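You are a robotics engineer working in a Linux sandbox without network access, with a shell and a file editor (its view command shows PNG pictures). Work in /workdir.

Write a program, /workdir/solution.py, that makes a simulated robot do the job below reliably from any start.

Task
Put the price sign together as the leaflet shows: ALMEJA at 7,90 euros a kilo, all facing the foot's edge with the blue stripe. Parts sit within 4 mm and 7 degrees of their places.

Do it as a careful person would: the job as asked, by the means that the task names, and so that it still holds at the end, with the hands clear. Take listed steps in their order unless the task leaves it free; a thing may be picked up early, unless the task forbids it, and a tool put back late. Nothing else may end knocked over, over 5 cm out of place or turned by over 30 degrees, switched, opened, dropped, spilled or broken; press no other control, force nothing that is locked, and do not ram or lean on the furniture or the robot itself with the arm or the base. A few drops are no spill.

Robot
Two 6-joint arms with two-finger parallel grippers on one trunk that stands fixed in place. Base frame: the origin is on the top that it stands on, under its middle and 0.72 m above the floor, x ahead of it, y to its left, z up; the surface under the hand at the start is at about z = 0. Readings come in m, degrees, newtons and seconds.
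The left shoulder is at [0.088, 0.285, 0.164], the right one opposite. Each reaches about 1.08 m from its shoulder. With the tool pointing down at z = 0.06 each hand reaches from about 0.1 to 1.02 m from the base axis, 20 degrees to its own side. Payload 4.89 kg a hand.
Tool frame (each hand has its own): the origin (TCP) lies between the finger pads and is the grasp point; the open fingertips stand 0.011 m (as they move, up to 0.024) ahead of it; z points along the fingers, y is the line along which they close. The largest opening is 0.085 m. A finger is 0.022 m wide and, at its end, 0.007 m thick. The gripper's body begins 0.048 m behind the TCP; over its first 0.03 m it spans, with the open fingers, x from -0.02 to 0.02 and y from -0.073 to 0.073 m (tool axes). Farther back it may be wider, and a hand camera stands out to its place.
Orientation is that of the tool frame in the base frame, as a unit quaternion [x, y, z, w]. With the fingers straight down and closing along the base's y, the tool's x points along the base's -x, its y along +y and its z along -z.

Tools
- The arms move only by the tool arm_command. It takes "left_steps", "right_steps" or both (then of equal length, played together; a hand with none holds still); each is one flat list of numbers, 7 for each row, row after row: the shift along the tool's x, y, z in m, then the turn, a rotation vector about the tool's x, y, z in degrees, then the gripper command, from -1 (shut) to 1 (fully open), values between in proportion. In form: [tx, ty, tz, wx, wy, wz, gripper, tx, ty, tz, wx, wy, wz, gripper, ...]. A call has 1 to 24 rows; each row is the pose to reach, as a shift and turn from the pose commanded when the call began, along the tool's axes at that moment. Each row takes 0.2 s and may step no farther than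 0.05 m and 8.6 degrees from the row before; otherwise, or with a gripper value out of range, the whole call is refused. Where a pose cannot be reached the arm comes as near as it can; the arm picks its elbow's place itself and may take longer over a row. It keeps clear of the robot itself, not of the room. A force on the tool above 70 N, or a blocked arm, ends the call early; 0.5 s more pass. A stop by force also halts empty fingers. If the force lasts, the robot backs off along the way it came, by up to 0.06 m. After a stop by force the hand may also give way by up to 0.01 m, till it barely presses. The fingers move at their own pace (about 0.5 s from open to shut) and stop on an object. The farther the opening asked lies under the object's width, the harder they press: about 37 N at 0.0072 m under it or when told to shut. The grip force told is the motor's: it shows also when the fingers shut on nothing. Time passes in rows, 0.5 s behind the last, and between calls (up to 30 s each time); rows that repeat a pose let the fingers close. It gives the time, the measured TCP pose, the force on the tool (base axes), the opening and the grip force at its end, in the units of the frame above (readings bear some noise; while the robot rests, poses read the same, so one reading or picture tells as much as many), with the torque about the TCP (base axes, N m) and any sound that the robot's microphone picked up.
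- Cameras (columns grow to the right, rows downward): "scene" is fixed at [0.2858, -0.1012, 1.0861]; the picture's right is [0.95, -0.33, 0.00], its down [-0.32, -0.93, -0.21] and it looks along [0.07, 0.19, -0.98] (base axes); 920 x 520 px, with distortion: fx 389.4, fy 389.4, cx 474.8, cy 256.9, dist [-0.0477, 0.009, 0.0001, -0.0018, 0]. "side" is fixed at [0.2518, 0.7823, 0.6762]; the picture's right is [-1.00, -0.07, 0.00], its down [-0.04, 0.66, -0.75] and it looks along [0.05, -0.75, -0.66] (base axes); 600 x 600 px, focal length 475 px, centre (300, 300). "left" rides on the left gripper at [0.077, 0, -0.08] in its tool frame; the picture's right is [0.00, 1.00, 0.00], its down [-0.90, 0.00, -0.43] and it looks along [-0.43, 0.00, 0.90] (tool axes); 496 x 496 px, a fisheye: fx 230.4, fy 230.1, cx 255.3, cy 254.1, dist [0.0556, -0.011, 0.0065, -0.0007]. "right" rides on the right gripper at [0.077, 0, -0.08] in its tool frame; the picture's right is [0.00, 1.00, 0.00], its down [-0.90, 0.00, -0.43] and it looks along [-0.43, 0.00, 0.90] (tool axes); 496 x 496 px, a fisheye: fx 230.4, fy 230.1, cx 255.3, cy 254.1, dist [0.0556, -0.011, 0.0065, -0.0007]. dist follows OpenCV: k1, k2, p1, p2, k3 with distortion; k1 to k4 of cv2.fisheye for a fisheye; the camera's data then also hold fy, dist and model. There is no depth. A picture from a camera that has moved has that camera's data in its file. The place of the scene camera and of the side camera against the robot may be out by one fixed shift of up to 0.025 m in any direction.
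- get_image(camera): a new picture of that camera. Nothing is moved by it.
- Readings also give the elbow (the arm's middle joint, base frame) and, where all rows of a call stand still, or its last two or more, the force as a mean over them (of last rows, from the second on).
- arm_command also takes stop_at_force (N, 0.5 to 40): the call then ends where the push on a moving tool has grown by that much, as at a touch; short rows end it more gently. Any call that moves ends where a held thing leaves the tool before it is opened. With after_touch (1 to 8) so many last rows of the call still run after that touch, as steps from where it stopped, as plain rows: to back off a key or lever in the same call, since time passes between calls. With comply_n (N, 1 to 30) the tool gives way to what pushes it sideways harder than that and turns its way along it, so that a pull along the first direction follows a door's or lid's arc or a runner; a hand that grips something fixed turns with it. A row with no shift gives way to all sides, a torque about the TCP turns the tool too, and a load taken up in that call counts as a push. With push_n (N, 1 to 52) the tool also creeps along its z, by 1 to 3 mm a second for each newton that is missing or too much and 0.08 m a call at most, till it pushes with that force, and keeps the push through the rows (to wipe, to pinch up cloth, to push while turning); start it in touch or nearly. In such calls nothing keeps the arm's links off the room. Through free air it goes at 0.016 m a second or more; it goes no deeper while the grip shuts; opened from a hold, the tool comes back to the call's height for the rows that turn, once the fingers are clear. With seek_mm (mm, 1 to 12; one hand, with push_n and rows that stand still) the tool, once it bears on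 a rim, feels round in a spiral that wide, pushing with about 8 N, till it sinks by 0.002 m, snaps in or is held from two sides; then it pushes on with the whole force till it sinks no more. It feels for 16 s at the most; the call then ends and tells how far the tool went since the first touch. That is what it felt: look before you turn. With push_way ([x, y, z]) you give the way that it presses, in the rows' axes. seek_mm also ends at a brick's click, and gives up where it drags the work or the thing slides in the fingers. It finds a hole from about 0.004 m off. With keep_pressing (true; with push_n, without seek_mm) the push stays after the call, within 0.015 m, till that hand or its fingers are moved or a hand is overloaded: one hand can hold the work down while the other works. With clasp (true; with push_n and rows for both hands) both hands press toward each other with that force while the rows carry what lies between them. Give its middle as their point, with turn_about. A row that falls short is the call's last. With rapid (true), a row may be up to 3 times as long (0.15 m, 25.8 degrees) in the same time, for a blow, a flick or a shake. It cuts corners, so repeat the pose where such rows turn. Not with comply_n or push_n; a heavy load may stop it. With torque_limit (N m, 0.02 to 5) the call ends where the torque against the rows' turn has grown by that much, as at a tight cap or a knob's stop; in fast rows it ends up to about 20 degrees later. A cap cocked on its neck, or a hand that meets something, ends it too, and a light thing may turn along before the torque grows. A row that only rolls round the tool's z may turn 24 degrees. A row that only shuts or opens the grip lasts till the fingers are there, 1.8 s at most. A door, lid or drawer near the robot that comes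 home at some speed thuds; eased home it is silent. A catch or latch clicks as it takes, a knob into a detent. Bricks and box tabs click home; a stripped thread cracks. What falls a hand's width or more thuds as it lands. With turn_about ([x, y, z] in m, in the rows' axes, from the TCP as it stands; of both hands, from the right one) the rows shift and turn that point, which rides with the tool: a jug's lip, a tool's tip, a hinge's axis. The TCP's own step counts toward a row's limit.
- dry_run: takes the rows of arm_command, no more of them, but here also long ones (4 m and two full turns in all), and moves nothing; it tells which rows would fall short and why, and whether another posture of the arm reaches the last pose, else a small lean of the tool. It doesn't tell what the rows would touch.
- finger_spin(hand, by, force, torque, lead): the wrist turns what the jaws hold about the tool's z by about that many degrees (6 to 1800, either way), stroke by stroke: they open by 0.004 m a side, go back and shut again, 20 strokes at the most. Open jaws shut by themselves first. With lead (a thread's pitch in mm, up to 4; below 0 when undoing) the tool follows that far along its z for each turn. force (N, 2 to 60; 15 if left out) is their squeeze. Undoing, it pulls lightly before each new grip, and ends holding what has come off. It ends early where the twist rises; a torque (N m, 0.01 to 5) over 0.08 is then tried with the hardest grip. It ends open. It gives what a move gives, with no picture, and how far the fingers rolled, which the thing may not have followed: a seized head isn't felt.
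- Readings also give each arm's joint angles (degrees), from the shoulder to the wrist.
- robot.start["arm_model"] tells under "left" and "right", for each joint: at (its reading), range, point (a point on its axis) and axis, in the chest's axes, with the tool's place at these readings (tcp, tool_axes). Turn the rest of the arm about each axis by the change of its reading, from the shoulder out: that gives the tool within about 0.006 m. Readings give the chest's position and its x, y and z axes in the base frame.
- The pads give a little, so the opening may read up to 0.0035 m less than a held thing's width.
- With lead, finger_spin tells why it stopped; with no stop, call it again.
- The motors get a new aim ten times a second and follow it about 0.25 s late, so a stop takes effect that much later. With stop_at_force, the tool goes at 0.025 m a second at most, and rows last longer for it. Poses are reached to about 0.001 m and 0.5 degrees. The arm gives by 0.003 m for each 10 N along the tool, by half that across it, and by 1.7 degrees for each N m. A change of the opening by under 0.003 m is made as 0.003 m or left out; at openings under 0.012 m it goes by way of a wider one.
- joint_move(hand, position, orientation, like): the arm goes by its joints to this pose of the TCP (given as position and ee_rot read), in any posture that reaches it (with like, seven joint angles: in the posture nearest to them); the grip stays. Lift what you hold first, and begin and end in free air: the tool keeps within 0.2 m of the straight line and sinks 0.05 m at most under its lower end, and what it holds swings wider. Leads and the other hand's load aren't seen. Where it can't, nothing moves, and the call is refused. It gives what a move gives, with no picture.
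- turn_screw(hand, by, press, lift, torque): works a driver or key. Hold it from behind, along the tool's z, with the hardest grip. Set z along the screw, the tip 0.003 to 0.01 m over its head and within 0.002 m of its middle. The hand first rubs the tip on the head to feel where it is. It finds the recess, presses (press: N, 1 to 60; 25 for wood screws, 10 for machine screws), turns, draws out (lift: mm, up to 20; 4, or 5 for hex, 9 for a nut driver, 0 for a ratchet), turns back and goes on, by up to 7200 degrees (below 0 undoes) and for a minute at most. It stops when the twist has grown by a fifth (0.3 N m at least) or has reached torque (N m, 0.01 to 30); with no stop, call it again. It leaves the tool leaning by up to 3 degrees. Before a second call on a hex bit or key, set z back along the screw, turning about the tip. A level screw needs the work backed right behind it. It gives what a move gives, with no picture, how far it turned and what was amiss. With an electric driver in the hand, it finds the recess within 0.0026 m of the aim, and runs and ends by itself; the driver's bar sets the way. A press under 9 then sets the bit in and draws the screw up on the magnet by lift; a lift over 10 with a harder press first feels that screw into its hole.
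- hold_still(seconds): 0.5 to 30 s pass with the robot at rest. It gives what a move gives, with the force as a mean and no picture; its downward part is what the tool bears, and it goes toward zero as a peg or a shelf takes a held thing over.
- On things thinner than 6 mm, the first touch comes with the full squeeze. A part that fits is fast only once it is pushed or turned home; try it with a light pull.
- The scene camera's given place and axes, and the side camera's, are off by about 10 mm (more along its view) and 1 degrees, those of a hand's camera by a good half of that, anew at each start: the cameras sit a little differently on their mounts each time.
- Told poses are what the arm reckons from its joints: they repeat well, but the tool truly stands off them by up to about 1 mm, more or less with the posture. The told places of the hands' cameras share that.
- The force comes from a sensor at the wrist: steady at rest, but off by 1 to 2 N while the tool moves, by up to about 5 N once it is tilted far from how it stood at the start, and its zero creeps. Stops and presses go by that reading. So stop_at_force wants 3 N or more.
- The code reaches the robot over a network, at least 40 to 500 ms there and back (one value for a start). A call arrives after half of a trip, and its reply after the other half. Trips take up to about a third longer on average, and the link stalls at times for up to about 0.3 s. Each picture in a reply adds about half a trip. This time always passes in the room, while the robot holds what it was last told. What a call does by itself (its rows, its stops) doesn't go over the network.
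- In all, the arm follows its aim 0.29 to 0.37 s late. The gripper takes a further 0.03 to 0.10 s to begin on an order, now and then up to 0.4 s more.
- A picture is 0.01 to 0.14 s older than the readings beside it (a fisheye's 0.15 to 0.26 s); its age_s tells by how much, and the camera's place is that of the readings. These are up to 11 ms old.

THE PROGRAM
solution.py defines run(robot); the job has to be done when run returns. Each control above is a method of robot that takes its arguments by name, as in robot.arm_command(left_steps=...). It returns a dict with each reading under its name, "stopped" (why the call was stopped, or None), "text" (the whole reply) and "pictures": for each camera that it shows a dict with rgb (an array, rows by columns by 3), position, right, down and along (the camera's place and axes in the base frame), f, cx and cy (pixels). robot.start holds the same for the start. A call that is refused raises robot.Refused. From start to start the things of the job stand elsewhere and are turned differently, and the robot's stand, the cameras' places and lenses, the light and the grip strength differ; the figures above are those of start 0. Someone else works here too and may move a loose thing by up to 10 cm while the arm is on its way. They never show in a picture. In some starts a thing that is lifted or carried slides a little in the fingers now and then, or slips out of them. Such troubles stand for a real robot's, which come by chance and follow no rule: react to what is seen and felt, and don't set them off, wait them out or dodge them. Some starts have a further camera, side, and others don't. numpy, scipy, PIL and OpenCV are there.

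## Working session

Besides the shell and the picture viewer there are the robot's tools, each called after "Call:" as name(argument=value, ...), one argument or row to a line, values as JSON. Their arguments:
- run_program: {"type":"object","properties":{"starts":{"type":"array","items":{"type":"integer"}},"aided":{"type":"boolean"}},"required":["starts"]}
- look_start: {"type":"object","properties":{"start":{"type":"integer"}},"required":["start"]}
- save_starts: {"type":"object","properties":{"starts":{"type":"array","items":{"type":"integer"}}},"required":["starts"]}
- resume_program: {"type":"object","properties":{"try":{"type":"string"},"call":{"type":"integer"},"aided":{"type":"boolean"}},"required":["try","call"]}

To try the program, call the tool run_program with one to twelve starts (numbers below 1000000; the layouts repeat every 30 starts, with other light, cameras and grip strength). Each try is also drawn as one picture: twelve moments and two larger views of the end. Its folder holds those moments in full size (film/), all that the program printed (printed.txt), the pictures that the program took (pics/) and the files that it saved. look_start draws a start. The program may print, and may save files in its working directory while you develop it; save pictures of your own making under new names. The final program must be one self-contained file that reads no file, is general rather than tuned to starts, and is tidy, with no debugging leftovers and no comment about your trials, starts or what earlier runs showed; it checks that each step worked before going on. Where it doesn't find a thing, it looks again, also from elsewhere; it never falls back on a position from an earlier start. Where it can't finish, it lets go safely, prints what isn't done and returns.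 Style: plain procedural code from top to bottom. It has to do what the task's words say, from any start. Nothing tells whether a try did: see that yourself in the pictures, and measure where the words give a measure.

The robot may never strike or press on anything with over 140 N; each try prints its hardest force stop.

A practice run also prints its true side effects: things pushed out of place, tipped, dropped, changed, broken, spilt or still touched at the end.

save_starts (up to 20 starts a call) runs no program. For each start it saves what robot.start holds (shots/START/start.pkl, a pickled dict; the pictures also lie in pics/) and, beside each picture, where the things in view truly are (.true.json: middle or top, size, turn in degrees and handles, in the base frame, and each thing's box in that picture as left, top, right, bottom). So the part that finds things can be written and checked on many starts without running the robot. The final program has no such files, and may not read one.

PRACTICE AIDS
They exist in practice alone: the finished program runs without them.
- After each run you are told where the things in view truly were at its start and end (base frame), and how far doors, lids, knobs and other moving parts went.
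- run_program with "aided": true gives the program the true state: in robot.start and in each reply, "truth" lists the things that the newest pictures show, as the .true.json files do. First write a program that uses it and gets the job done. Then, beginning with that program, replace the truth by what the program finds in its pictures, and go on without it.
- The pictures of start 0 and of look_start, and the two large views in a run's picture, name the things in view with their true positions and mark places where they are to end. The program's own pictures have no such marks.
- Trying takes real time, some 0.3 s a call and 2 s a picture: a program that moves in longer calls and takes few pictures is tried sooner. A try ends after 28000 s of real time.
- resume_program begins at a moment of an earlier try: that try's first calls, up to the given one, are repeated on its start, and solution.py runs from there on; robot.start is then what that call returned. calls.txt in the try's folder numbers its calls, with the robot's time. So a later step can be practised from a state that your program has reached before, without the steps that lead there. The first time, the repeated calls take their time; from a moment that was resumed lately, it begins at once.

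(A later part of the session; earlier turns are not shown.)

```bash
cd /workdir && cat src/c_move.py src/d_see.py
```

```text
# ---------------------------------------------------------------- moving
# The cell holds what is known: the robot's readings, where the things are, and what each hand holds.

class Trouble(Exception):
    """A step did not work as planned."""


class Lost(Trouble):
    """A thing is not where it was thought to be."""


def new_cell(robot):
    cell = SimpleNamespace(
        robot=robot, tool={}, joints={}, width={},      # the readings of each hand
        grip=dict.fromkeys(HANDS, FULL_OPENING),        # the opening asked of each hand
        mount=dict.fromkeys(HANDS, np.eye(4)),          # how each camera sits off its told place
        held={}, held_width={},                         # a hand's part with its pose in the tool's frame; its width
        things={},                                      # the pose of each thing
        seated={"foot"}, faced=set(),                   # parts in their places; parts whose front is known
        overview=[], calibrated=False,
        failures=0, doubts=[],                          # since the last step was done; the things not seen in their poses
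        random=np.random.default_rng(0))
    take_readings(cell, robot.start)
    return cell


def take_readings(cell, reply):
    for hand in HANDS:
        cell.tool[hand] = pose(reply[f"{hand}_position"], Rotation.from_quat(reply[f"{hand}_ee_rot"]).as_matrix())
        cell.joints[hand] = np.radians(np.delete(reply[f"{hand}_joint angles"], 2))
        cell.width[hand] = max(reply[f"{hand}_gripper_width"], 0.0)
    for hand, (name, in_tool) in cell.held.items():
        cell.things[name] = cell.tool[hand] @ in_tool
    return reply


def play(cell, hand, path, **options):
    """Takes the tool through these poses, a row each. Tells whether a call was stopped early."""
    for first in range(0, len(path), 24):
        rows = []
        for T in path[first:first + 24]:
            twist = to_twist(inv(cell.tool[hand]) @ T)
            rows += [*twist[:3], *np.degrees(twist[3:]), 2 * cell.grip[hand] / FULL_OPENING - 1]
        reply = take_readings(cell, cell.robot.arm_command(**{f"{hand}_steps": [float(v) for v in rows]}, **options))
        for holder, (name, _) in list(cell.held.items()):
            if cell.width[holder] < cell.held_width[holder] - 0.004:
                del cell.held[holder]
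                raise Lost(f"the {name} slipped out of the {holder} hand")
        if reply["stopped"]:
            return True
    return False


def line(start, end, fractions):
    twist = to_twist(inv(start) @ end)
    return [start @ from_twist(twist * fraction) for fraction in fractions]


def eased(rows):
    """Fractions of a way that starts and ends softly, and at its fastest would take so many rows."""
    count = max(2, int(np.ceil(rows * np.pi / 2)))
    return (1 - np.cos(np.pi * np.arange(1, count + 1) / count)) / 2


def glide(cell, hand, goal, step=0.02):
    """A straight move through free air."""
    distance, angle = apart(cell.tool[hand], goal)
    if play(cell, hand, line(cell.tool[hand], goal, eased(max(distance / step, angle / 5))) + [goal]):
        raise Lost(f"the {hand} hand was stopped on its way")


def feel(cell, hand, goal, step, force):
    """A slow straight move that ends at a touch. Returns how far short of the goal it ended."""
    count = int(apart(cell.tool[hand], goal)[0] / step) + 1
    play(cell, hand, line(cell.tool[hand], goal, np.arange(1, count + 1) / count), stop_at_force=force)
    return apart(cell.tool[hand], goal)[0]


def set_grip(cell, hand, opening):
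    cell.grip[hand] = min(opening, FULL_OPENING)
    play(cell, hand, [cell.tool[hand]] * 3)


def thing_gaps(things, balls):
    """The gap from each ball to the table or the nearest of these things. Wide gaps count as 5 cm."""
    gaps = np.minimum(balls[..., 2] - balls[..., 3], 0.05)
    for name, T in things.items():
        boxes, points = BULKS[kind_of(name)], apply(inv(T), balls[..., :3])
        near = box_distance([(np.min(boxes, axis=(0, 1)), np.max(boxes, axis=(0, 1)))], points) - balls[..., 3] < gaps
        if near.any():
            gaps[near] = np.minimum(gaps[near], box_distance(boxes, points[near]) - balls[near][:, 3])
    return gaps


def hand_balls(cell, hand):
    """The gripper and what it holds, in the tool's frame."""
    balls = gripper_balls(cell.width[hand])
    if hand in cell.held:
        name, in_tool = cell.held[hand]
        balls = np.vstack([balls, moved(in_tool, part_balls(name))])
    return balls


def body_balls(hand, q, carried):
    return np.vstack([arm_balls(hand, q), moved(tool_at(hand, q), carried)])


def without(things, *names):
    return {name: T for name, T in things.items() if name not in names}


def arm_gaps(hand, configurations, carried, things, other_arm):
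    """For each configuration, each ball's gap to the things, the table and the rest of the robot."""
    balls = np.array([body_balls(hand, q, carried) for q in configurations])
    gaps = np.minimum(thing_gaps(things, balls), ball_gaps(balls, np.vstack([MAST_BALLS, BASE_BALLS[OTHER[hand]], other_arm])))
    for row, own in zip(gaps, balls):
        near_end = np.vstack([own[:UPPER_ARM_END], BASE_BALLS[hand]])
        row[FOREARM_END:] = np.minimum(row[FOREARM_END:], ball_gaps(own[FOREARM_END:], near_end))
        row[ARM_END:] = np.minimum(row[ARM_END:], ball_gaps(own[ARM_END:], own[UPPER_ARM_END:FOREARM_END]))
    # The shoulder's balls are oversized, since the robot keeps its other hand that far off.
    gaps[:, :SHOULDER_END] += 0.033
    return gaps


def in_hands(cell):
    return [name for name, _ in cell.held.values()]


def resting(cell):
    return without(cell.things, *in_hands(cell))


def gaps_now(cell, hand, configurations):
    """Each ball's gap in these configurations, as things stand."""
    other = OTHER[hand]
    return arm_gaps(hand, configurations, hand_balls(cell, hand), resting(cell),
                    body_balls(other, cell.joints[other], hand_balls(cell, other)))


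def rows_between(hand, start, end):
    """How many rows it takes at full pace to go from one configuration straight to another."""
    tools = [tool_at(hand, q) for q in np.linspace(start, end, 9)]
    return 8 * max(max(distance / 0.042, angle / 7.5) for distance, angle in map(apart, tools, tools[1:]))


PARKS = [np.radians([swing, -10, 100, 90, 90, 0]) for swing in (-20, -55, -90)]
PARK_OVER_TABLE = np.radians([5, -15, 112, 97, 90, 0])


def over_table(points):
    return np.all((points[..., 0] < 0.62) & (np.abs(points[..., 1]) < 0.46))


def find_route(cell, hand, goal, margin):
    """The corners of a free way in joint space from here to the goal configuration, or None."""
    start = cell.joints[hand]
    needed = np.minimum(margin, gaps_now(cell, hand, [start, goal]).min(0) - 0.002)

    def free(a, b):
        way = np.linspace(a, b, 4 + 2 * int(rows_between(hand, a, b)))
        return all(np.all(gaps_now(cell, hand, way[k::4]) > needed) for k in (2, 0, 1, 3))

    def raised(q, height):
        T = tool_at(hand, q)
        higher = joints_for(hand, shift(z=height - T[2, 3]) @ T) if T[2, 3] < height - 0.01 else None
        return [] if higher is None else [higher]

    near = apart(tool_at(hand, start), tool_at(hand, goal))[0] < 0.1
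    for height in [0] * int(near) + [0.2, 0.28, 0.36]:
        corners = [start, *raised(start, height), *raised(goal, height), goal]
        if all(map(free, corners, corners[1:])):
            return corners

    # Grow a tree of ways from either end, till both reach the same configuration.
    vias = [via for q in (start, goal) for height in (0.2, 0.3, 0.4) for via in raised(q, height)] + PARKS
    vias += [centre + cell.random.normal(0, spread, 6) for spread in np.linspace(0.15, 0.7, 50)
             for centre in (start, goal, (start + goal) / 2)]
    trees = [[start]], [[goal]]
    for via in np.clip(vias, JOINT_LOW + 0.02, JOINT_HIGH - 0.02):
        place = tool_at(hand, via)[:3, 3]
        allowed = place[0] > 0.05 and place[2] < 0.65 and (hand not in cell.held or over_table(place))
        if allowed and np.all(gaps_now(cell, hand, [via]) > needed):
            ways = []
            for tree in trees:
                nearest = sorted(tree, key=lambda way: norm(way[-1] - via) + 0.4 * len(way))[:2]
                ways += itertools.islice((way + [via] for way in nearest if free(way[-1], via)), 1)
                tree += [way for way in ways[-1:] if way[0] is tree[0][0]]
            if len(ways) == 2:
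                return ways[0] + ways[1][-2::-1]
    return None


def follow(cell, hand, corners):
    """Takes the arm along a route."""
    path = [tool_at(hand, a + (b - a) * fraction) for a, b in zip(corners, corners[1:])
            for fraction in eased(rows_between(hand, a, b))]
    stopped = play(cell, hand, path + path[-1:] * 2)
    distance, angle = apart(cell.tool[hand], path[-1])
    if stopped or distance > 0.006 or angle > 3:
        raise Lost(f"the {hand} hand did not arrive")


def try_travel(cell, hand, goal, margin=0.02):
    """Takes the tool to this pose, round whatever is in the way. Tells whether there is a way."""
    q = joints_for(hand, goal)
    if q is not None and np.abs(q - cell.joints[hand]).max() < 0.004:
        return True
    route = None if q is None else find_route(cell, hand, q, margin)
    if route is not None:
        follow(cell, hand, route)
    return route is not None


def parking(cell, hand):
    return tool_at(hand, PARK_OVER_TABLE if hand in cell.held else PARKS[0])


def travel(cell, hand, goal):
    """Takes the tool to this pose. If need be the other arm gets out of the way, and the way is a narrow one."""
    if not try_travel(cell, hand, goal):
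        if OTHER[hand] not in cell.held:
            try_travel(cell, OTHER[hand], parking(cell, OTHER[hand]))
        if not try_travel(cell, hand, goal) and not try_travel(cell, hand, goal, 0.007):
            raise Lost(f"there is no free way for the {hand} hand")


def park(cell, hand):
    travel(cell, hand, parking(cell, hand))


def go_to(cell, hand, goal, then=()):
    """Travels to a pose, with the other arm out of the way there and at the poses that are to follow."""
    other, carried = OTHER[hand], hand_balls(cell, hand)
    configurations = [q for q in (joints_for(hand, T) for T in [goal, *then]) if q is not None]
    needed = np.vstack([body_balls(hand, q, carried) for q in configurations + [cell.joints[hand]]])
    place = max([cell.joints[other]] + PARKS,
                key=lambda q: min(ball_gaps(needed, body_balls(other, q, hand_balls(cell, other))).min(), 0.03))
    travel(cell, other, tool_at(other, place))
    travel(cell, hand, goal)


# ---------------------------------------------------------------- seeing

def ramp(x, zero, one):
    return np.clip((x - zero) / (one - zero), 0, 1)


def colour_maps(rgb):
    """How well each pixel matches each colour, from 0 to 1; white goes on growing with the brightness.
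    The table's brown gives the white balance and the exposure."""
    smooth = cv2.GaussianBlur(rgb.astype(np.float32), (0, 0), 0.6)
    r, g, b = np.log(smooth + 8).transpose(2, 0, 1)
    warm, purple, bright = r - b, r + b - 2 * g, smooth.max(2)
    brown = (np.abs(warm - 0.45) < 0.2) & (np.abs(purple) < 0.15) & (bright > 70)
    if brown.sum() > 5000:
        warm, purple = warm - np.median(warm[brown]) + 0.43, purple - np.median(purple[brown]) + 0.03
        bright = bright * 150 / np.median(bright[brown])
    plain = ramp(np.abs(purple), 0.3, 0.18)
    grey = plain * ramp(np.abs(warm), 0.34, 0.2) * ramp(bright, 50, 80)
    return {"table": plain * ramp(warm, 0.2, 0.34) * ramp(bright, 40, 60),
            "grey": grey,
            "white": grey * (bright / 140) ** 3,
            "black": ramp(bright, 170, 95) * ramp(np.abs(warm), 0.4, 0.22),
            "blue": ramp(purple, 0.12, 0.4) * ramp(warm, -0.15, -0.4),
            "red": ramp(purple, 0.25, 0.55) * ramp(warm, 0.3, 0.6),
            "yellow": ramp(purple, -0.15, -0.4) * ramp(warm, 0.3, 0.6)}


def colour_of(name):
    special = {"holder": "blue", "kg tile": "red", "yellow plate": "yellow", "ALMEJA plate": "white"}
    return special.get(name, "black" if kind_of(name) == "tile" else "grey")


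def look(cell, hand, at_held=True):
    """Takes a picture with this hand's camera. Its slack is how far the arm stood off its told pose.
    Held parts that are not looked at count as part of the robot."""
    picture = cell.robot.get_image(camera=hand)["pictures"][hand]
    axes = Rotation.from_matrix(np.c_[picture["right"], picture["down"], picture["along"]]).as_matrix()
    robot = [body_balls(h, cell.joints[h], gripper_balls(cell.width[h]) if at_held else hand_balls(cell, h)) for h in HANDS]
    return SimpleNamespace(
        hand=hand, lens=picture, told=pose(picture["position"], axes), slack=np.eye(4),
        image=cv2.GaussianBlur(np.sqrt(255 * picture["rgb"].astype(np.float32)), (0, 0), 0.5),
        colours=colour_maps(picture["rgb"]), robot=np.vstack([*robot, *BASE_BALLS.values(), MAST_BALLS]))


def camera_of(cell, view):
    return view.told @ cell.mount[view.hand] @ view.slack


def project(lens, points):
    """The pixels of points given in the frame of a fisheye camera."""
    radius = np.maximum(np.hypot(points[..., 0], points[..., 1]), 1e-9)
    angle = np.arctan2(radius, points[..., 2])
    scale = angle * np.polyval([*lens["dist"][::-1], 1], angle ** 2) / radius
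    return points[..., :2] * scale[..., None] * [lens["f"], lens["fy"]] + [lens["cx"], lens["cy"]]


def sample(image, pixels):
    """The image's values at these pixels (..., 2)."""
    flat = pixels.reshape(-1, 2).astype(np.float32)
    rows = np.resize(flat, (len(flat) // 1024 + 1, 1024, 2))
    values = cv2.remap(image, rows, None, cv2.INTER_LINEAR).reshape(-1, *image.shape[2:])
    return values[:len(flat)].reshape(pixels.shape[:-1] + image.shape[2:])


def rays_hit(boxes, origin, targets, beyond=False):
    """Which rays from the origin meet one of the boxes before their targets, or also beyond them."""
    way = (targets - origin).astype(np.float32)
    way[np.abs(way) < 1e-9] = 1e-9
    corners = (np.array(boxes) + [[2e-5], [-2e-5]] - origin).astype(np.float32)
    enter, leave = 0, np.inf if beyond else 1 - 3e-4 / norm(way, axis=1)[:, None]
    for axis in range(3):
        a, b = corners[:, 0, axis] / way[:, axis, None], corners[:, 1, axis] / way[:, axis, None]
        enter, leave = np.maximum(enter, np.minimum(a, b)), np.minimum(leave, np.maximum(a, b))
    return (enter < leave).any(1)


def in_sight(camera, points, robot, things):
    """Which points lie within a camera's picture and behind neither these robot balls nor these things."""
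    eye = camera[:3, 3]
    rays, distances = unit(points - eye), norm(points - eye, axis=1)
    seen = rays @ camera[:3, 2] > np.cos(0.94)
    ranges = norm(robot[:, :3] - eye, axis=1)
    sines = (robot[:, 3] + 0.0015) / ranges
    directions = unit(robot[:, :3] - eye)
    near = (sines < 1) & (directions @ camera[:3, 2] > -0.3)
    behind = ((rays[seen] @ directions[near].T > np.sqrt(1 - sines[near] ** 2))
              & (distances[seen, None] > (ranges - robot[:, 3])[near]))
    seen[seen] = ~behind.any(1)
    for name, T in things.items():
        to_middle, size = apply(T, middle_of(name)) - eye, norm(extent_of(name)) / 2
        along = np.clip(rays @ to_middle, 0, distances)
        close = seen & (norm(rays * along[:, None] - to_middle, axis=1) < size)
        if close.any():
            seen[close] = ~rays_hit(SHAPES[kind_of(name)], apply(inv(T), eye), apply(inv(T), points[close]))
    return seen


def edge_points(boxes, painted=()):
    """Points along the creases of a shape and round its painted patches, with their edges' directions."""
    rows = []
    for index, (low, high) in enumerate([*boxes, *painted]):
        for axis in np.nonzero(high - low > 0.0025)[0]:
            count = int(np.ceil((high - low)[axis] / 0.002))
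            along, u, v = np.roll(np.eye(3), -axis, axis=0)
            for a, b in grid((0, 1), (0, 1)):
                points = low + (high - low) * (a * u + b * v + np.outer((np.arange(count) + 0.5) / count, along))
                filled = sum(box_distance(boxes, points + 1e-5 * (i * u + j * v)) < 0 for i, j in grid((-1, 1), (-1, 1)))
                keep = filled % 2 == 1 if index < len(boxes) else filled == 0
                rows += [[*point, *along] for point in points[keep]]
    return np.array(rows)


EDGES = {kind: edge_points(boxes, [STRIPE] if kind == "foot" else []) for kind, boxes in SHAPES.items()}


def visible_edges(cell, view, name, things):
    """The edge points of a thing that a view shows, the way across each, and whether it is on the outline.
    On the outline, the way across leads out of the thing."""
    camera, T, boxes = camera_of(cell, view), things[name], SHAPES[kind_of(name)]
    eye = apply(inv(T), camera[:3, 3])
    pixel = norm(eye - middle_of(name)) / view.lens["f"]
    edges = EDGES[kind_of(name)][::max(1, int(4 * pixel / 0.002), len(EDGES[kind_of(name)]) // 700)]
    edges = edges[in_sight(camera, apply(T, edges[:, :3]), view.robot, things)]
    points, across = edges[:, :3], unit(np.cross(edges[:, 3:], edges[:, :3] - eye))
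    ahead, back = (rays_hit(boxes, eye, points + side * 1.5 * pixel * across, beyond=True) for side in (1, -1))
    return points, edges[:, 3:], across * np.where(ahead, -1, 1)[:, None], ahead != back


def edge_evidence(cell, view, name, T, edges, blur):
    """Searches the picture across each edge point. Returns the offsets (pixels) and the strengths of the
    edges found there, and how each point's offset changes with twists of the thing and of the camera."""
    points, along, across, outline = edges
    to_camera = inv(camera_of(cell, view)) @ T
    R, local = to_camera[:3, :3], apply(to_camera, points)
    pixels = project(view.lens, local)
    slopes = np.stack([project(view.lens, local + 1e-6 * step) - pixels for step in np.eye(3)], axis=2) * 1e6
    tangent = unit(np.einsum("nij,nj->ni", slopes, along @ R.T))
    normal = tangent[:, ::-1] * [-1, 1]
    normal *= np.sign(np.einsum("ni,nij,nj->n", normal, slopes, across @ R.T))[:, None]
    pull = np.einsum("ni,nij->nj", normal, slopes)
    by_thing = np.c_[pull @ R, np.cross(points - middle_of(name), pull @ R)]
    by_camera = -np.c_[pull, np.cross(local, pull)]

    step = max(0.5, blur / 6)
    offsets = step * np.arange(-np.ceil(2.5 * blur / step) - 4, np.ceil(2.5 * blur / step) + 5)
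    lines = pixels[:, None] + offsets[:, None] * normal[:, None]
    profile = sum(sample(view.image, lines + side * tangent[:, None]) for side in (-1.2, 0, 1.2)) / 3
    contrast = norm(profile[:, 4:-2] - profile[:, 2:-4], axis=2)
    before, here, after = contrast[:, :-2], contrast[:, 1:-1], contrast[:, 2:]
    found = offsets[4:-4] + step / 2 * (before - after) / np.minimum(before - 2 * here + after, -1e-6)
    strength = ((here >= before) & (here > after)) * ramp(here, 2.5, 16)
    own = sample(view.colours[colour_of(name)], lines)
    colour_step = outline[:, None] * ramp(own[:, :-8] + own[:, 1:-7] - own[:, 7:-1] - own[:, 8:], 0, 2)
    strength *= np.maximum(colour_step, min(0.5, 0.4 / blur ** 2))
    return np.where(strength > 0, found, 0), strength, by_thing, by_camera


def leeway(shift_mm, tilt_degrees, height_mm=None, yaw_degrees=None):
    """How far off a pose may be: level shift, tilt, height and yaw (standard deviations)."""
    height_mm = shift_mm if height_mm is None else height_mm
    yaw_degrees = tilt_degrees if yaw_degrees is None else yaw_degrees
    return np.r_[np.array([shift_mm, shift_mm, height_mm]) / 1000, np.radians([tilt_degrees, tilt_degrees, yaw_degrees])]


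def fit(cell, views, things, leeways, blurs, slack=None, mounts=None):
    """Moves the things named in leeways till their edges match the views, searching from the first blur
    (pixels) down to the last. Given a leeway, the views' slacks and the cameras' mounts are fitted too."""
    blocks = {name: k for k, name in enumerate([*leeways, *HANDS, *range(len(views))])}
    information = np.zeros((len(blocks), 6, 6))
    for name, k in blocks.items():
        spread = leeways.get(name, mounts if name in HANDS else slack)
        axes = np.kron(np.eye(2), things[name][:3, :3]) if name in leeways else np.eye(6)
        information[k] = axes.T @ np.diag(np.full(6, 1e16) if spread is None else spread ** -2.0) @ axes
    prior = block_diag(*information)
    total = np.zeros((len(blocks), 6))
    if slack is not None:
        total[len(blocks) - len(views):] = [to_twist(view.slack) for view in views]

    for blur in blurs:
        terms = []
        for (index, view), name in itertools.product(enumerate(views), leeways):
            edges = visible_edges(cell, view, name, things)
            if len(edges[0]) > 5:
                found, strength, by_thing, by_camera = edge_evidence(cell, view, name, things[name], edges, blur)
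                columns = (6 * np.array([blocks[name], blocks[view.hand], blocks[index]])[:, None] + np.arange(6)).ravel()
                terms.append((found, strength, np.c_[by_thing, by_camera, by_camera], columns))
        change = np.zeros(total.size)
        for _ in range(5):
            matrix, vector = prior.copy(), -prior @ total.ravel()
            for found, strength, slopes, columns in terms:
                chances = strength * np.exp(-0.5 * ((found - (slopes @ change[columns])[:, None]) / blur) ** 2)
                weights = 0.25 / blur ** 2 / (chances.sum(1) + 0.08)
                matrix[np.ix_(columns, columns)] += slopes.T @ (slopes * (weights * chances.sum(1))[:, None])
                vector[columns] += slopes.T @ (weights * (chances * found).sum(1))
            change = np.linalg.solve(matrix, vector)
        total += change.reshape(-1, 6)
        for name, twist in zip(blocks, change.reshape(-1, 6)):
            if name in leeways:
                things[name] = things[name] @ about_middle(name, from_twist(twist))
            elif name in HANDS:
                cell.mount[name] = cell.mount[name] @ from_twist(twist)
            else:
                views[name].slack = views[name].slack @ from_twist(twist)
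```

```bash
cd /workdir && cat src/e_find.py src/f_view.py src/g_plan.py
```

```text
# ---------------------------------------------------------------- finding things

MAP_STEP = 0.005
MAP_X, MAP_Y = np.arange(-0.05, 0.85, MAP_STEP), np.arange(-0.85, 0.85, MAP_STEP)
COARSE, FINE = (6, 4, 2.5, 1.5, 1), (1.5, 1, 0.7, 0.5)
SLACK = leeway(0.4, 0.06)
MOUNTS = leeway(6, 0.6)
ON_TABLE = leeway(30, 0.01, 0.3, 10)
LOOSE = leeway(15, 15)
SNUG = leeway(1.5, 2)

# The ways in which a thing may rest.
RESTS = {"foot": [np.eye(4)], "tile block": [np.eye(4)], "plate block": [np.eye(4)], "leaflet": [turn("x", -30)],
         "stem": [turn("x", 90), turn("y", 90), np.eye(4)],
         "holder": [turn("x", roll) for roll in range(0, 360, 30)],
         "plate": [turn("x", roll) for roll in (90, -45, 45, 0, 180)],
         "tile": [turn("x", roll) for roll in (90, -45, 45, 135, -135, 0)] + [turn("x", roll) @ turn("y", 90) for roll in (-45, 45, 0)]}
FLAT = ("foot", "tile block", "plate block")


def colours_at(cell, view, colour, points):
    return sample(view.colours[colour], project(view.lens, apply(inv(camera_of(cell, view)), points)))


def top_view(cell, views, colour, height, things):
    """A map of the level at this height: 1 where the views show the colour. For the pale colours, bare table is -1."""
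    points = grid(MAP_X, MAP_Y, [height])
    free = thing_gaps(things, np.c_[points, np.full(len(points), 0.003)]) > 0
    evidence, count = np.zeros(len(points)), np.zeros(len(points))
    for view in views:
        camera = camera_of(cell, view)
        seen = free & (norm(points - camera[:3, 3], axis=1) < 0.65)
        seen[seen] = in_sight(camera, points[seen], view.robot, things)
        evidence[seen] += colours_at(cell, view, colour, points[seen])
        if colour in ("grey", "white"):
            evidence[seen] -= colours_at(cell, view, "table", points[seen])
        count[seen] += 1
    return (evidence / (count + 0.3)).reshape(len(MAP_X), -1).astype(np.float32)


def footprint_match(level, half, yaw, pool):
    """For each place on a map, by how much a rectangle there stands out from its four sides, pooled into one."""
    count = int((norm(half) + 0.02) / MAP_STEP) + 1
    reach = np.arange(-count, count + 1) * MAP_STEP
    local = (grid(reach, reach) @ turn("z", yaw)[:2, :2]).reshape(len(reach), -1, 2)
    beyond = np.abs(local) - half
    masks = [beyond.max(2) < 0] + [(beyond[..., 1 - k] < 0.002) & (np.abs(side * local[..., k] - half[k] - 0.009) < 0.007)
                                   for k in (0, 1) for side in (-1, 1)]
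    inside, *sides = (cv2.filter2D(level, -1, mask / mask.sum(), borderType=cv2.BORDER_CONSTANT) for mask in masks)
    return inside - pool(sides, axis=0)


def guesses(cell, views, name, things, each, floor=0.0):
    """Rough poses of a thing on this floor: for each way to rest, the best matches of its footprint with the top view."""
    kind, colour = kind_of(name), colour_of(name)
    # On a pale block the white plate is only a little brighter, but it is so on all sides.
    pool = np.max if colour == "white" else np.mean
    level = top_view(cell, views, colour, floor + (0.035 if kind == "holder" else 0.006), things)
    found, yaws = [], np.arange(0, 180, 6)
    for rest in RESTS[kind]:
        corners = apply(rest, np.vstack([grid(*zip(*corner_pair)) for corner_pair in SHAPES[kind]]))
        low, high = corners.min(0), corners.max(0)
        centred = shift(*-(low + high)[:2] / 2, floor - low[2]) @ rest
        matches = np.array([footprint_match(level, (high - low)[:2] / 2, yaw, pool) for yaw in yaws])
        best = matches.max(0)
        for _ in range(each):
            i, j = np.unravel_index(best.argmax(), best.shape)
            found += [shift(MAP_X[i], MAP_Y[j]) @ turn("z", yaws[matches[:, i, j].argmax()] + half_turn) @ centred
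                      for half_turn in (0, 180)]
            best[max(i - 6, 0):i + 7, max(j - 6, 0):j + 7] = -9
    return found


def agreement(cell, views, name, things):
    """How well the views bear out a thing's pose, from 0 to 1, by its edges and by its colour (for the foot, its stripe's):
    on the whole, for the direction in which it is borne out least, and as one score. Also the edge points in sight."""
    supported, possible, colours = np.zeros((3, 3)), np.zeros((3, 3)), []
    for view in views:
        points, _, across, outline = edges = visible_edges(cell, view, name, things)
        if len(points) > 5:
            found, strength, by_thing, _ = edge_evidence(cell, view, name, things[name], edges, 1.0)
            ways = unit(by_thing[:, :3])
            supported += ways.T * (strength * np.exp(-0.5 * found ** 2)).max(1) @ ways
            possible += ways.T * np.where(outline, 1, 0.4) @ ways
            within, colour = (STRIPE_LINE, "blue") if name == "foot" else ((points - 0.0025 * across)[outline], colour_of(name))
            within = apply(things[name], within)
            shown = in_sight(camera_of(cell, view), within, view.robot, things if name == "foot" else without(things, name))
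            colours += list(colours_at(cell, view, colour, within)[shown])
    # The stem mirrors the table, so its colour tells nothing.
    colour = ramp(np.mean(colours), 0.1, 0.6) if colours and name != "stem" else 1
    whole = np.trace(supported) / (np.trace(possible) + 12)
    least = max(eigh(supported + 3 * whole * np.eye(3), possible + 3 * np.eye(3))[0][0], 0)
    return SimpleNamespace(whole=colour * whole, least=colour * least, score=colour * np.sqrt(whole * least), points=np.trace(possible))


def best_views(cell, views, name, things, count):
    """The views that show most of a thing."""
    return sorted(views, key=lambda view: -len(visible_edges(cell, view, name, things)[0]))[:count]


def placed(things, name, T):
    """The things with one of them at a new pose. The foot and the blocks take along the parts that are on them."""
    riders = {}
    if name in FLAT and name in things:
        for part, part_pose in without(things, *FLAT, "leaflet").items():
            local = inv(things[name]) @ part_pose
            if np.all(np.abs(apply(local, middle_of(part))[:2]) < extent_of(name)[:2] / 2):
                riders[part] = T @ local
    return {**things, **riders, name: T}


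def rest_gap(name, things):
    """The gap between a part and the table or the nearest other thing. It is below 0 where they overlap."""
    hollow = np.c_[EDGES["holder"][:, :3], np.zeros(len(EDGES["holder"]))]
    balls = moved(things[name], hollow if name == "holder" else part_balls(name))
    return min((balls[:, 2] - balls[:, 3]).min(),
               *((box_distance((BULKS if other == "leaflet" else SHAPES)[kind_of(other)], apply(inv(T), balls[:, :3])) - balls[:, 3]).min()
                 for other, T in without(things, name).items()))


def best_fit(cell, views, name, things, poses, spread, blurs):
    """Fits a thing from each of these poses. Returns the best score and its pose. A part that is not held
    must neither float nor reach into something else, and the foot must have the holder above it once that is on."""
    results = []
    for T in poses:
        trial = placed(things, name, T)
        near = best_views(cell, views, name, trial, 4)
        fit(cell, near, trial, {name: spread}, blurs)
        score = agreement(cell, near, name, trial).score
        if name == "foot" and "holder" in cell.seated:
            on_top = placed(things, name, trial[name])
            score = (score + best_fit(cell, views, "holder", on_top, [on_top["holder"]], SNUG, COARSE[1:])[0]) / 2
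        elif name not in (*FLAT, "leaflet", *in_hands(cell)):
            gap = rest_gap(name, trial)
            score *= ramp(gap, -0.008, -0.004) * ramp(gap, 0.012, 0.005)
        results.append((score, trial[name]))
    return max(results, key=lambda result: result[0])


# ---------------------------------------------------------------- looking round

# Tool poses whose camera has the origin in the upper middle of its picture, clear of the fingers.
VIEWPOINTS = np.array([turn("z", azimuth) @ turn("x", -90 - elevation) @ shift(z=-distance) @ turn("z", roll)
                       @ turn("x", -aim) @ inv(CAMERA_ON_TOOL)
                       for azimuth, elevation, distance, roll, aim
                       in grid(range(0, 360, 20), (20, 35, 50, 65, 80), (0.16, 0.2, 0.25, 0.31), (0, -45, 45, -90, 90, 180), (0, 22))])
VIEWPOINTS = VIEWPOINTS[VIEWPOINTS[:, 2, 2] < -0.35]


def look_at(cell, hand, name, target, sides, distance=0.16, other_way=()):
    """Takes a picture of a thing round the target point, from a free place as near as can be to one of these
    sides and this distance. The hand stays clear of the other one, also at the poses of other_way."""
    tools = shift(*target) @ VIEWPOINTS
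    eyes = (tools @ CAMERA_ON_TOOL)[:, :3, 3] - target
    angles = np.arccos(np.clip(unit(eyes) @ unit(np.array(sides)).T, -1, 1)).min(1)
    costs = angles + 3 * np.maximum(angles - 0.4, 0) + 5 * np.abs(norm(eyes, axis=1) - distance) + 0.4 * (1 + tools[:, 2, 2])
    reachable = [(cost + 0.15 * np.abs(q - cell.joints[hand]).max() + strain(q), T, q)
                 for cost, T in zip(costs, tools) if (q := joints_for(hand, T)) is not None]
    points = apply(cell.things[name], EDGES[kind_of(name)][:, :3])
    points = points[np.argsort(norm(points - target, axis=1))[:len(points) // 2:3]]
    other = OTHER[hand]
    configurations = [cell.joints[other]] + [q for T in other_way if (q := joints_for(other, T)) is not None]
    other_arm = np.vstack([body_balls(other, q, hand_balls(cell, other)) for q in configurations])
    choices = []
    for cost, T, q in sorted(reachable, key=lambda choice: choice[0]):
        if len(choices) < 40 and arm_gaps(hand, [q], hand_balls(cell, hand), resting(cell), other_arm).min() > 0.022:
            robot = np.vstack([other_arm, body_balls(hand, q, hand_balls(cell, hand)), MAST_BALLS])
            choices.append((cost - 2.5 * in_sight(T @ CAMERA_ON_TOOL, points, robot, resting(cell)).mean(), T))
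    for _, T in sorted(choices, key=lambda choice: choice[0])[:24:3]:
        if try_travel(cell, hand, T):
            break
    return look(cell, hand)


def from_side(T, *direction):
    """A direction that is given in a thing's frame."""
    return T[:3, :3] @ unit(np.array(direction, float))


def centre_of(cell, name):
    return apply(cell.things[name], middle_of(name))


# ---------------------------------------------------------------- planning grips

# Where a part may be pinched (mm): the axis along which the fingers close, its width there, and places for the fingertips.
PINCHES = {
    "stem": [(0, 24, grid([0], (-4, -1.5, 1.5, 4), (52.5,))), (0, 24, grid([0], (-3, 3), (18, 32, 73, 87))),
             (1, 12, grid([0], [0], (20, 42, 63, 85)))],
    "holder": [(1, 13, grid((-68, -22, 0, 22, 68), [16.7], (60, 70))), (2, 17.6, grid((-60, -30, 0, 30, 60), (-13, -7), [32.8])),
               (2, 62, grid((-68, -32, 32, 68), [13], [55])), (0, 32.4, grid([0], (2, 8), [12]))],
    "plate": [(1, 6, grid((-65, -35, 0, 35, 65), [0], (25, 33))), (2, 46, grid((-68, -40, 0, 40, 68), (-1.2, 1.2), [23]))],
    "tile": [(1, 6, grid([0], [0], (18, 44, 52))), (0, 41, grid([0], (-1.2, 1.2), (22, 38, 54))),
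             (2, 65, grid((-9, 0, 9), (-1.2, 1.2), [32.5]))],
}
# How much wider than the part the fingers open, and by how many degrees they stand askew to it.
# The others are for a thin part that has fallen aslant, or close to something.
EASY_STYLE = 0.012, 0
TIGHT_STYLES = [(0.007, skew) for skew in (0, -7, 7, -15, 15, -25, 25)]
STAND_OFF = 0.045       # how far from its grip the hand starts the approach
HANDOVER_COST = 2.0
RISE = 0.07             # how far a part is lifted straight up, and lowered straight down


def grips_by(kind, axis, span, places, play, skew):
    """The sound grips of one pinch: the tool's pose in the part's frame, the widths, and a cost for a weak hold."""
    sine, cosine = np.sin(np.radians(abs(skew))), np.cos(np.radians(skew))
    width = span * cosine + extent_of(kind).min() * sine
    pads = grid(np.arange(-0.01, 0.011, 0.002), (0.0015 - width / 2, width / 2 - 0.0015), fingertip(width) - np.arange(0.003, 0.036, 0.002))
    approach = np.array([moved(shift(z=-back), gripper_balls(width + play)) for back in (0, 0.015, 0.03)])
    across = pose(axes=np.roll(np.eye(3), axis - 1, axis=0))
    askew = turn("x", skew) @ shift(z=span / 2 * sine - fingertip(width))
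    for place, angle, flip in itertools.product(places, range(0, 360, 15), (0, 180)):
        G = pose(place) @ across @ turn("y", angle) @ turn("z", flip) @ askew
        if (play, skew) == EASY_STYLE or G[1, 2] * np.sign(place[1]) > 0.6:
            touching = box_distance(BULKS[kind], apply(G, pads)) < 0.0001
            area = 4 * min(touching[pads[:, 1] < 0].sum(), touching[pads[:, 1] > 0].sum())
            if area >= 36 and (box_distance(BULKS[kind], apply(G, approach[..., :3])) - approach[..., 3]).min() > 0.001:
                lever = norm(apply(G, pads[touching]).mean(0) - middle_of(kind))
                cost = (50 + 2500 * lever) / area + 0.3 * (play < 0.01) + 4 * sine
                yield SimpleNamespace(pose=G, width=width, opening=width + play, cost=cost)


def grips_on(kind, styles):
    return [grip for (axis, span, places), style in itertools.product(PINCHES[kind], styles)
            for grip in grips_by(kind, axis, span / 1000, places / 1000, *style)]


GRIPS = {kind: grips_on(kind, [EASY_STYLE]) for kind in PINCHES}
TIGHT_GRIPS = {kind: grips_on(kind, TIGHT_STYLES) for kind in ("stem", "plate", "tile")}


def presses_on(kind):
    """Ways to set the shut fingertips on a face of a flat part, given like grips."""
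    extent, pads = extent_of(kind), gripper_balls(0)[:PAD_BALLS]
    for along, face, azimuth, lean, roll in grid((0, -0.3, 0.3), (-90, 90), range(0, 360, 45), (0, 25, 45), range(0, 360, 90)):
        leaning = turn("z", azimuth) @ turn("x", lean) @ turn("z", roll)
        tips = moved(leaning, pads)
        touch = tips[tips[:, 2] > tips[:, 2].max() - 0.001].mean(0)
        spot = pose(middle_of(kind) + along * extent * (extent == extent.max())) @ turn("x", face) @ shift(z=-extent[1] / 2)
        if lean > 0 or azimuth < 90:
            yield SimpleNamespace(pose=spot @ pose(-touch[:3] - touch[3] * UP) @ leaning, width=0, opening=0, cost=2 * abs(along))


def lean_cost(tool):
    return 0.4 * np.arccos(np.clip(-tool[2, 2], -1, 1)) ** 2


def usable_grips(grips, T, things, wanted=None):
    """Those pairs of a hand and an index into grips that are free for a part at this pose: to come, to shut,
    to go and to lift it. Maps each such pair to a cost. Only the wanted pairs are tried, if any are named."""
    usable, trunk = {}, np.vstack([MAST_BALLS, *BASE_BALLS.values()])
    parked = {hand: arm_balls(OTHER[hand], PARKS[-1])[:UPPER_ARM_END] for hand in HANDS}
    for index, grip in enumerate(grips):
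        tool = T @ grip.pose
        way = [tool @ shift(z=-back) for back in (0, 0.012, 0.026, STAND_OFF)] + [shift(z=up) @ tool for up in (0.025, RISE)]
        reach = {hand: [joints_for(hand, way[k]) for k in (0, 3, 5)]
                 for hand in HANDS if (wanted is None or (hand, index) in wanted) and tool[2, 2] < 0.1}
        reach = {hand: joints for hand, joints in reach.items() if all(q is not None for q in joints)}
        if reach:
            wide = gripper_balls(grip.opening)
            balls = np.array([moved(step, wide) for step in way] + [moved(tool, gripper_balls(grip.width))])
            gaps = np.minimum(thing_gaps(things, balls), ball_gaps(balls, trunk) - 0.015)
            room = min(gaps[:-1, :PAD_BALLS].min(), gaps[:, PAD_BALLS:].min() - 0.0005, gaps[-1].min() + 0.002 * (grip.width > 0.02))
            for hand, joints in reach.items() if room > 0.0012 else ():
                arm_room = min(arm_gaps(hand, joints, wide[-BODY_BALLS:], things, parked[hand]).min(), ball_gaps(balls, parked[hand]).min())
                if arm_room > 0.008:
                    usable[hand, index] = grip.cost + lean_cost(tool) + strain(joints[0]) + 0.0015 / room + 0.008 / arm_room
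    return usable


def hands_clear(first, second, margin=0.009):
    """Whether two hands with these grips on one part can each come and go."""
    for still, moving in ((first, second), (second, first)):
        way = np.array([moved(moving.pose @ shift(z=-back), gripper_balls(moving.opening)) for back in (0, 0.02, STAND_OFF)])
        if ball_gaps(way, moved(still.pose, gripper_balls(still.width))).min() < margin:
            return False
    return True


def meeting_pose(grips, things):
    """A pose in the air at which both hands can hold a part with these grips, or None."""
    left, right = (grips[hand].pose for hand in HANDS)
    across = unit(apply(left, np.array([0, 0, -0.2])) - apply(right, np.array([0, 0, -0.2])))
    level = pose(axes=Rotation.align_vectors([[0, 1, 0]], [across])[0].as_matrix()) @ pose(-(left + right)[:3, 3] / 2)
    poses = [shift(x, 0, z) @ turn("z", yaw) @ turn("x", bank) @ turn("y", roll) @ level
             for x, z, yaw, bank, roll in grid((0.3, 0.38), (0.3, 0.36), (0, -30, 30), (0, -25, 25), range(0, 360, 30))]
    for T in sorted(poses, key=lambda T: lean_cost(T @ left) + lean_cost(T @ right))[:200]:
        joints = {hand: [joints_for(hand, T @ grips[hand].pose @ shift(z=-back)) for back in (0, STAND_OFF)] for hand in HANDS}
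        if all(q is not None for hand in HANDS for q in joints[hand]):
            bodies = {hand: gripper_balls(grips[hand].width)[-BODY_BALLS:] for hand in HANDS}
            if all(arm_gaps(hand, joints[hand], bodies[hand], things,
                            body_balls(OTHER[hand], joints[OTHER[hand]][0], bodies[OTHER[hand]])).min() > 0.025 for hand in HANDS):
                return T
    return None


def present_grip(cell, hand):
    width = cell.held_width[hand]
    return SimpleNamespace(pose=inv(cell.held[hand][1]), width=width, opening=width + EASY_STYLE[0], cost=0)


def plan_carry(cell, name, goals, handover=True):
    """How to get a part to one of these poses: the hand and the grip to take it with, which goal, and
    if that grip does not suit the goal, the other hand's grip and where the hands meet."""
    things, grips = without(resting(cell), name), list(GRIPS[kind_of(name)])
    holders = [hand for hand, (held, _) in cell.held.items() if held == name]
    if holders:
        grips.append(present_grip(cell, holders[0]))
        starts = {(holders[0], len(grips) - 1): 0}
    else:
        grips += TIGHT_GRIPS.get(kind_of(name), [])
        starts = usable_grips(grips, cell.things[name], things)
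    starts = {key: cost + 0.3 * cell.failures * cell.random.random() for key, cost in starts.items()}

    direct = [(starts[key] + cost, key, goal) for goal, T in enumerate(goals)
              for key, cost in usable_grips(grips, T, things, starts).items()]
    best, plan = np.inf, None
    if direct:
        best, (hand, index), goal = min(direct)
        plan = SimpleNamespace(hand=hand, grip=grips[index], goal=goal, second_grip=None)
    if starts and handover and best > min(starts.values()) + HANDOVER_COST:
        ends = [(key, cost, goal) for goal, T in enumerate(goals) for key, cost in usable_grips(GRIPS[kind_of(name)], T, things).items()]
        pairs = sorted((cost + end_cost + HANDOVER_COST, key, end_key, goal) for key, cost in starts.items()
                       for end_key, end_cost, goal in ends if key[0] != end_key[0])
        clear = (pair for pair in pairs if pair[0] < best and hands_clear(grips[pair[1][1]], grips[pair[2][1]]))
        for _, (hand, index), (taker, second), goal in itertools.islice(clear, 40):
            meeting = meeting_pose({hand: grips[index], taker: grips[second]}, things)
            if meeting is not None:
                return SimpleNamespace(hand=hand, grip=grips[index], goal=goal, second_grip=grips[second], meeting=meeting)
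    return plan


def plan_drag(cell, name):
    """A hand, a press and a level shift that take a flat part to where there is more room round it, or None."""
    T, things, kind = cell.things[name], without(cell.things, name), kind_of(name)
    presses = list(presses_on(kind))
    starts = usable_grips(presses, T, things)
    balls = moved(T, part_balls(name))
    sunk = min(thing_gaps(things, balls).min(), 0)
    heading = np.degrees(np.arctan2(T[1, 0], T[0, 0]))
    shifts = [length * turn("z", heading + angle)[:3, 0] for length, angle in grid((0.02, 0.04, 0.06, 0.09, 0.12), range(0, 360, 15))]
    shifts = [way for way in shifts if over_table(balls[:, :3] + way)
              and thing_gaps(things, balls + np.linspace(0, [*way, 0], 13)[:, None]).min() > sunk - 0.0015]
    over_ends = np.c_[apply(T, middle_of(name) + np.outer((-1, 1), extent_of(name) * [0.35, 0, 0])) + 0.09 * UP, [0.085] * 2]
    trunk = np.vstack([MAST_BALLS, *BASE_BALLS.values()])

    def room(way):
        """For a hand above either end of the part, and for the fingers round it."""
        hands, fingers = over_ends + [*way, 0], balls + [*way[:2], 0.008, 0.008]
        return (np.minimum(thing_gaps(things, hands), ball_gaps(hands, trunk) - 0.08).max()
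                + 2 * thing_gaps(things, fingers).mean() - 0.3 * norm(way) + 0.003 * cell.failures * cell.random.random())

    plans = []
    for way in sorted(shifts, key=room, reverse=True):
        free = dict(starts)
        for fraction in (1, 0.5, 0.25, 0.75):
            free = {key: free[key] + cost for key, cost in usable_grips(presses, pose(fraction * way) @ T, things, free).items()}
        if free:
            hand, index = min(free, key=free.get)
            plans.append((hand, presses[index], way))
            if usable_grips(GRIPS[kind], pose(way) @ T, things):
                return plans[-1]
            if len(plans) > 15:
                break
    return plans[0] if plans else None
```

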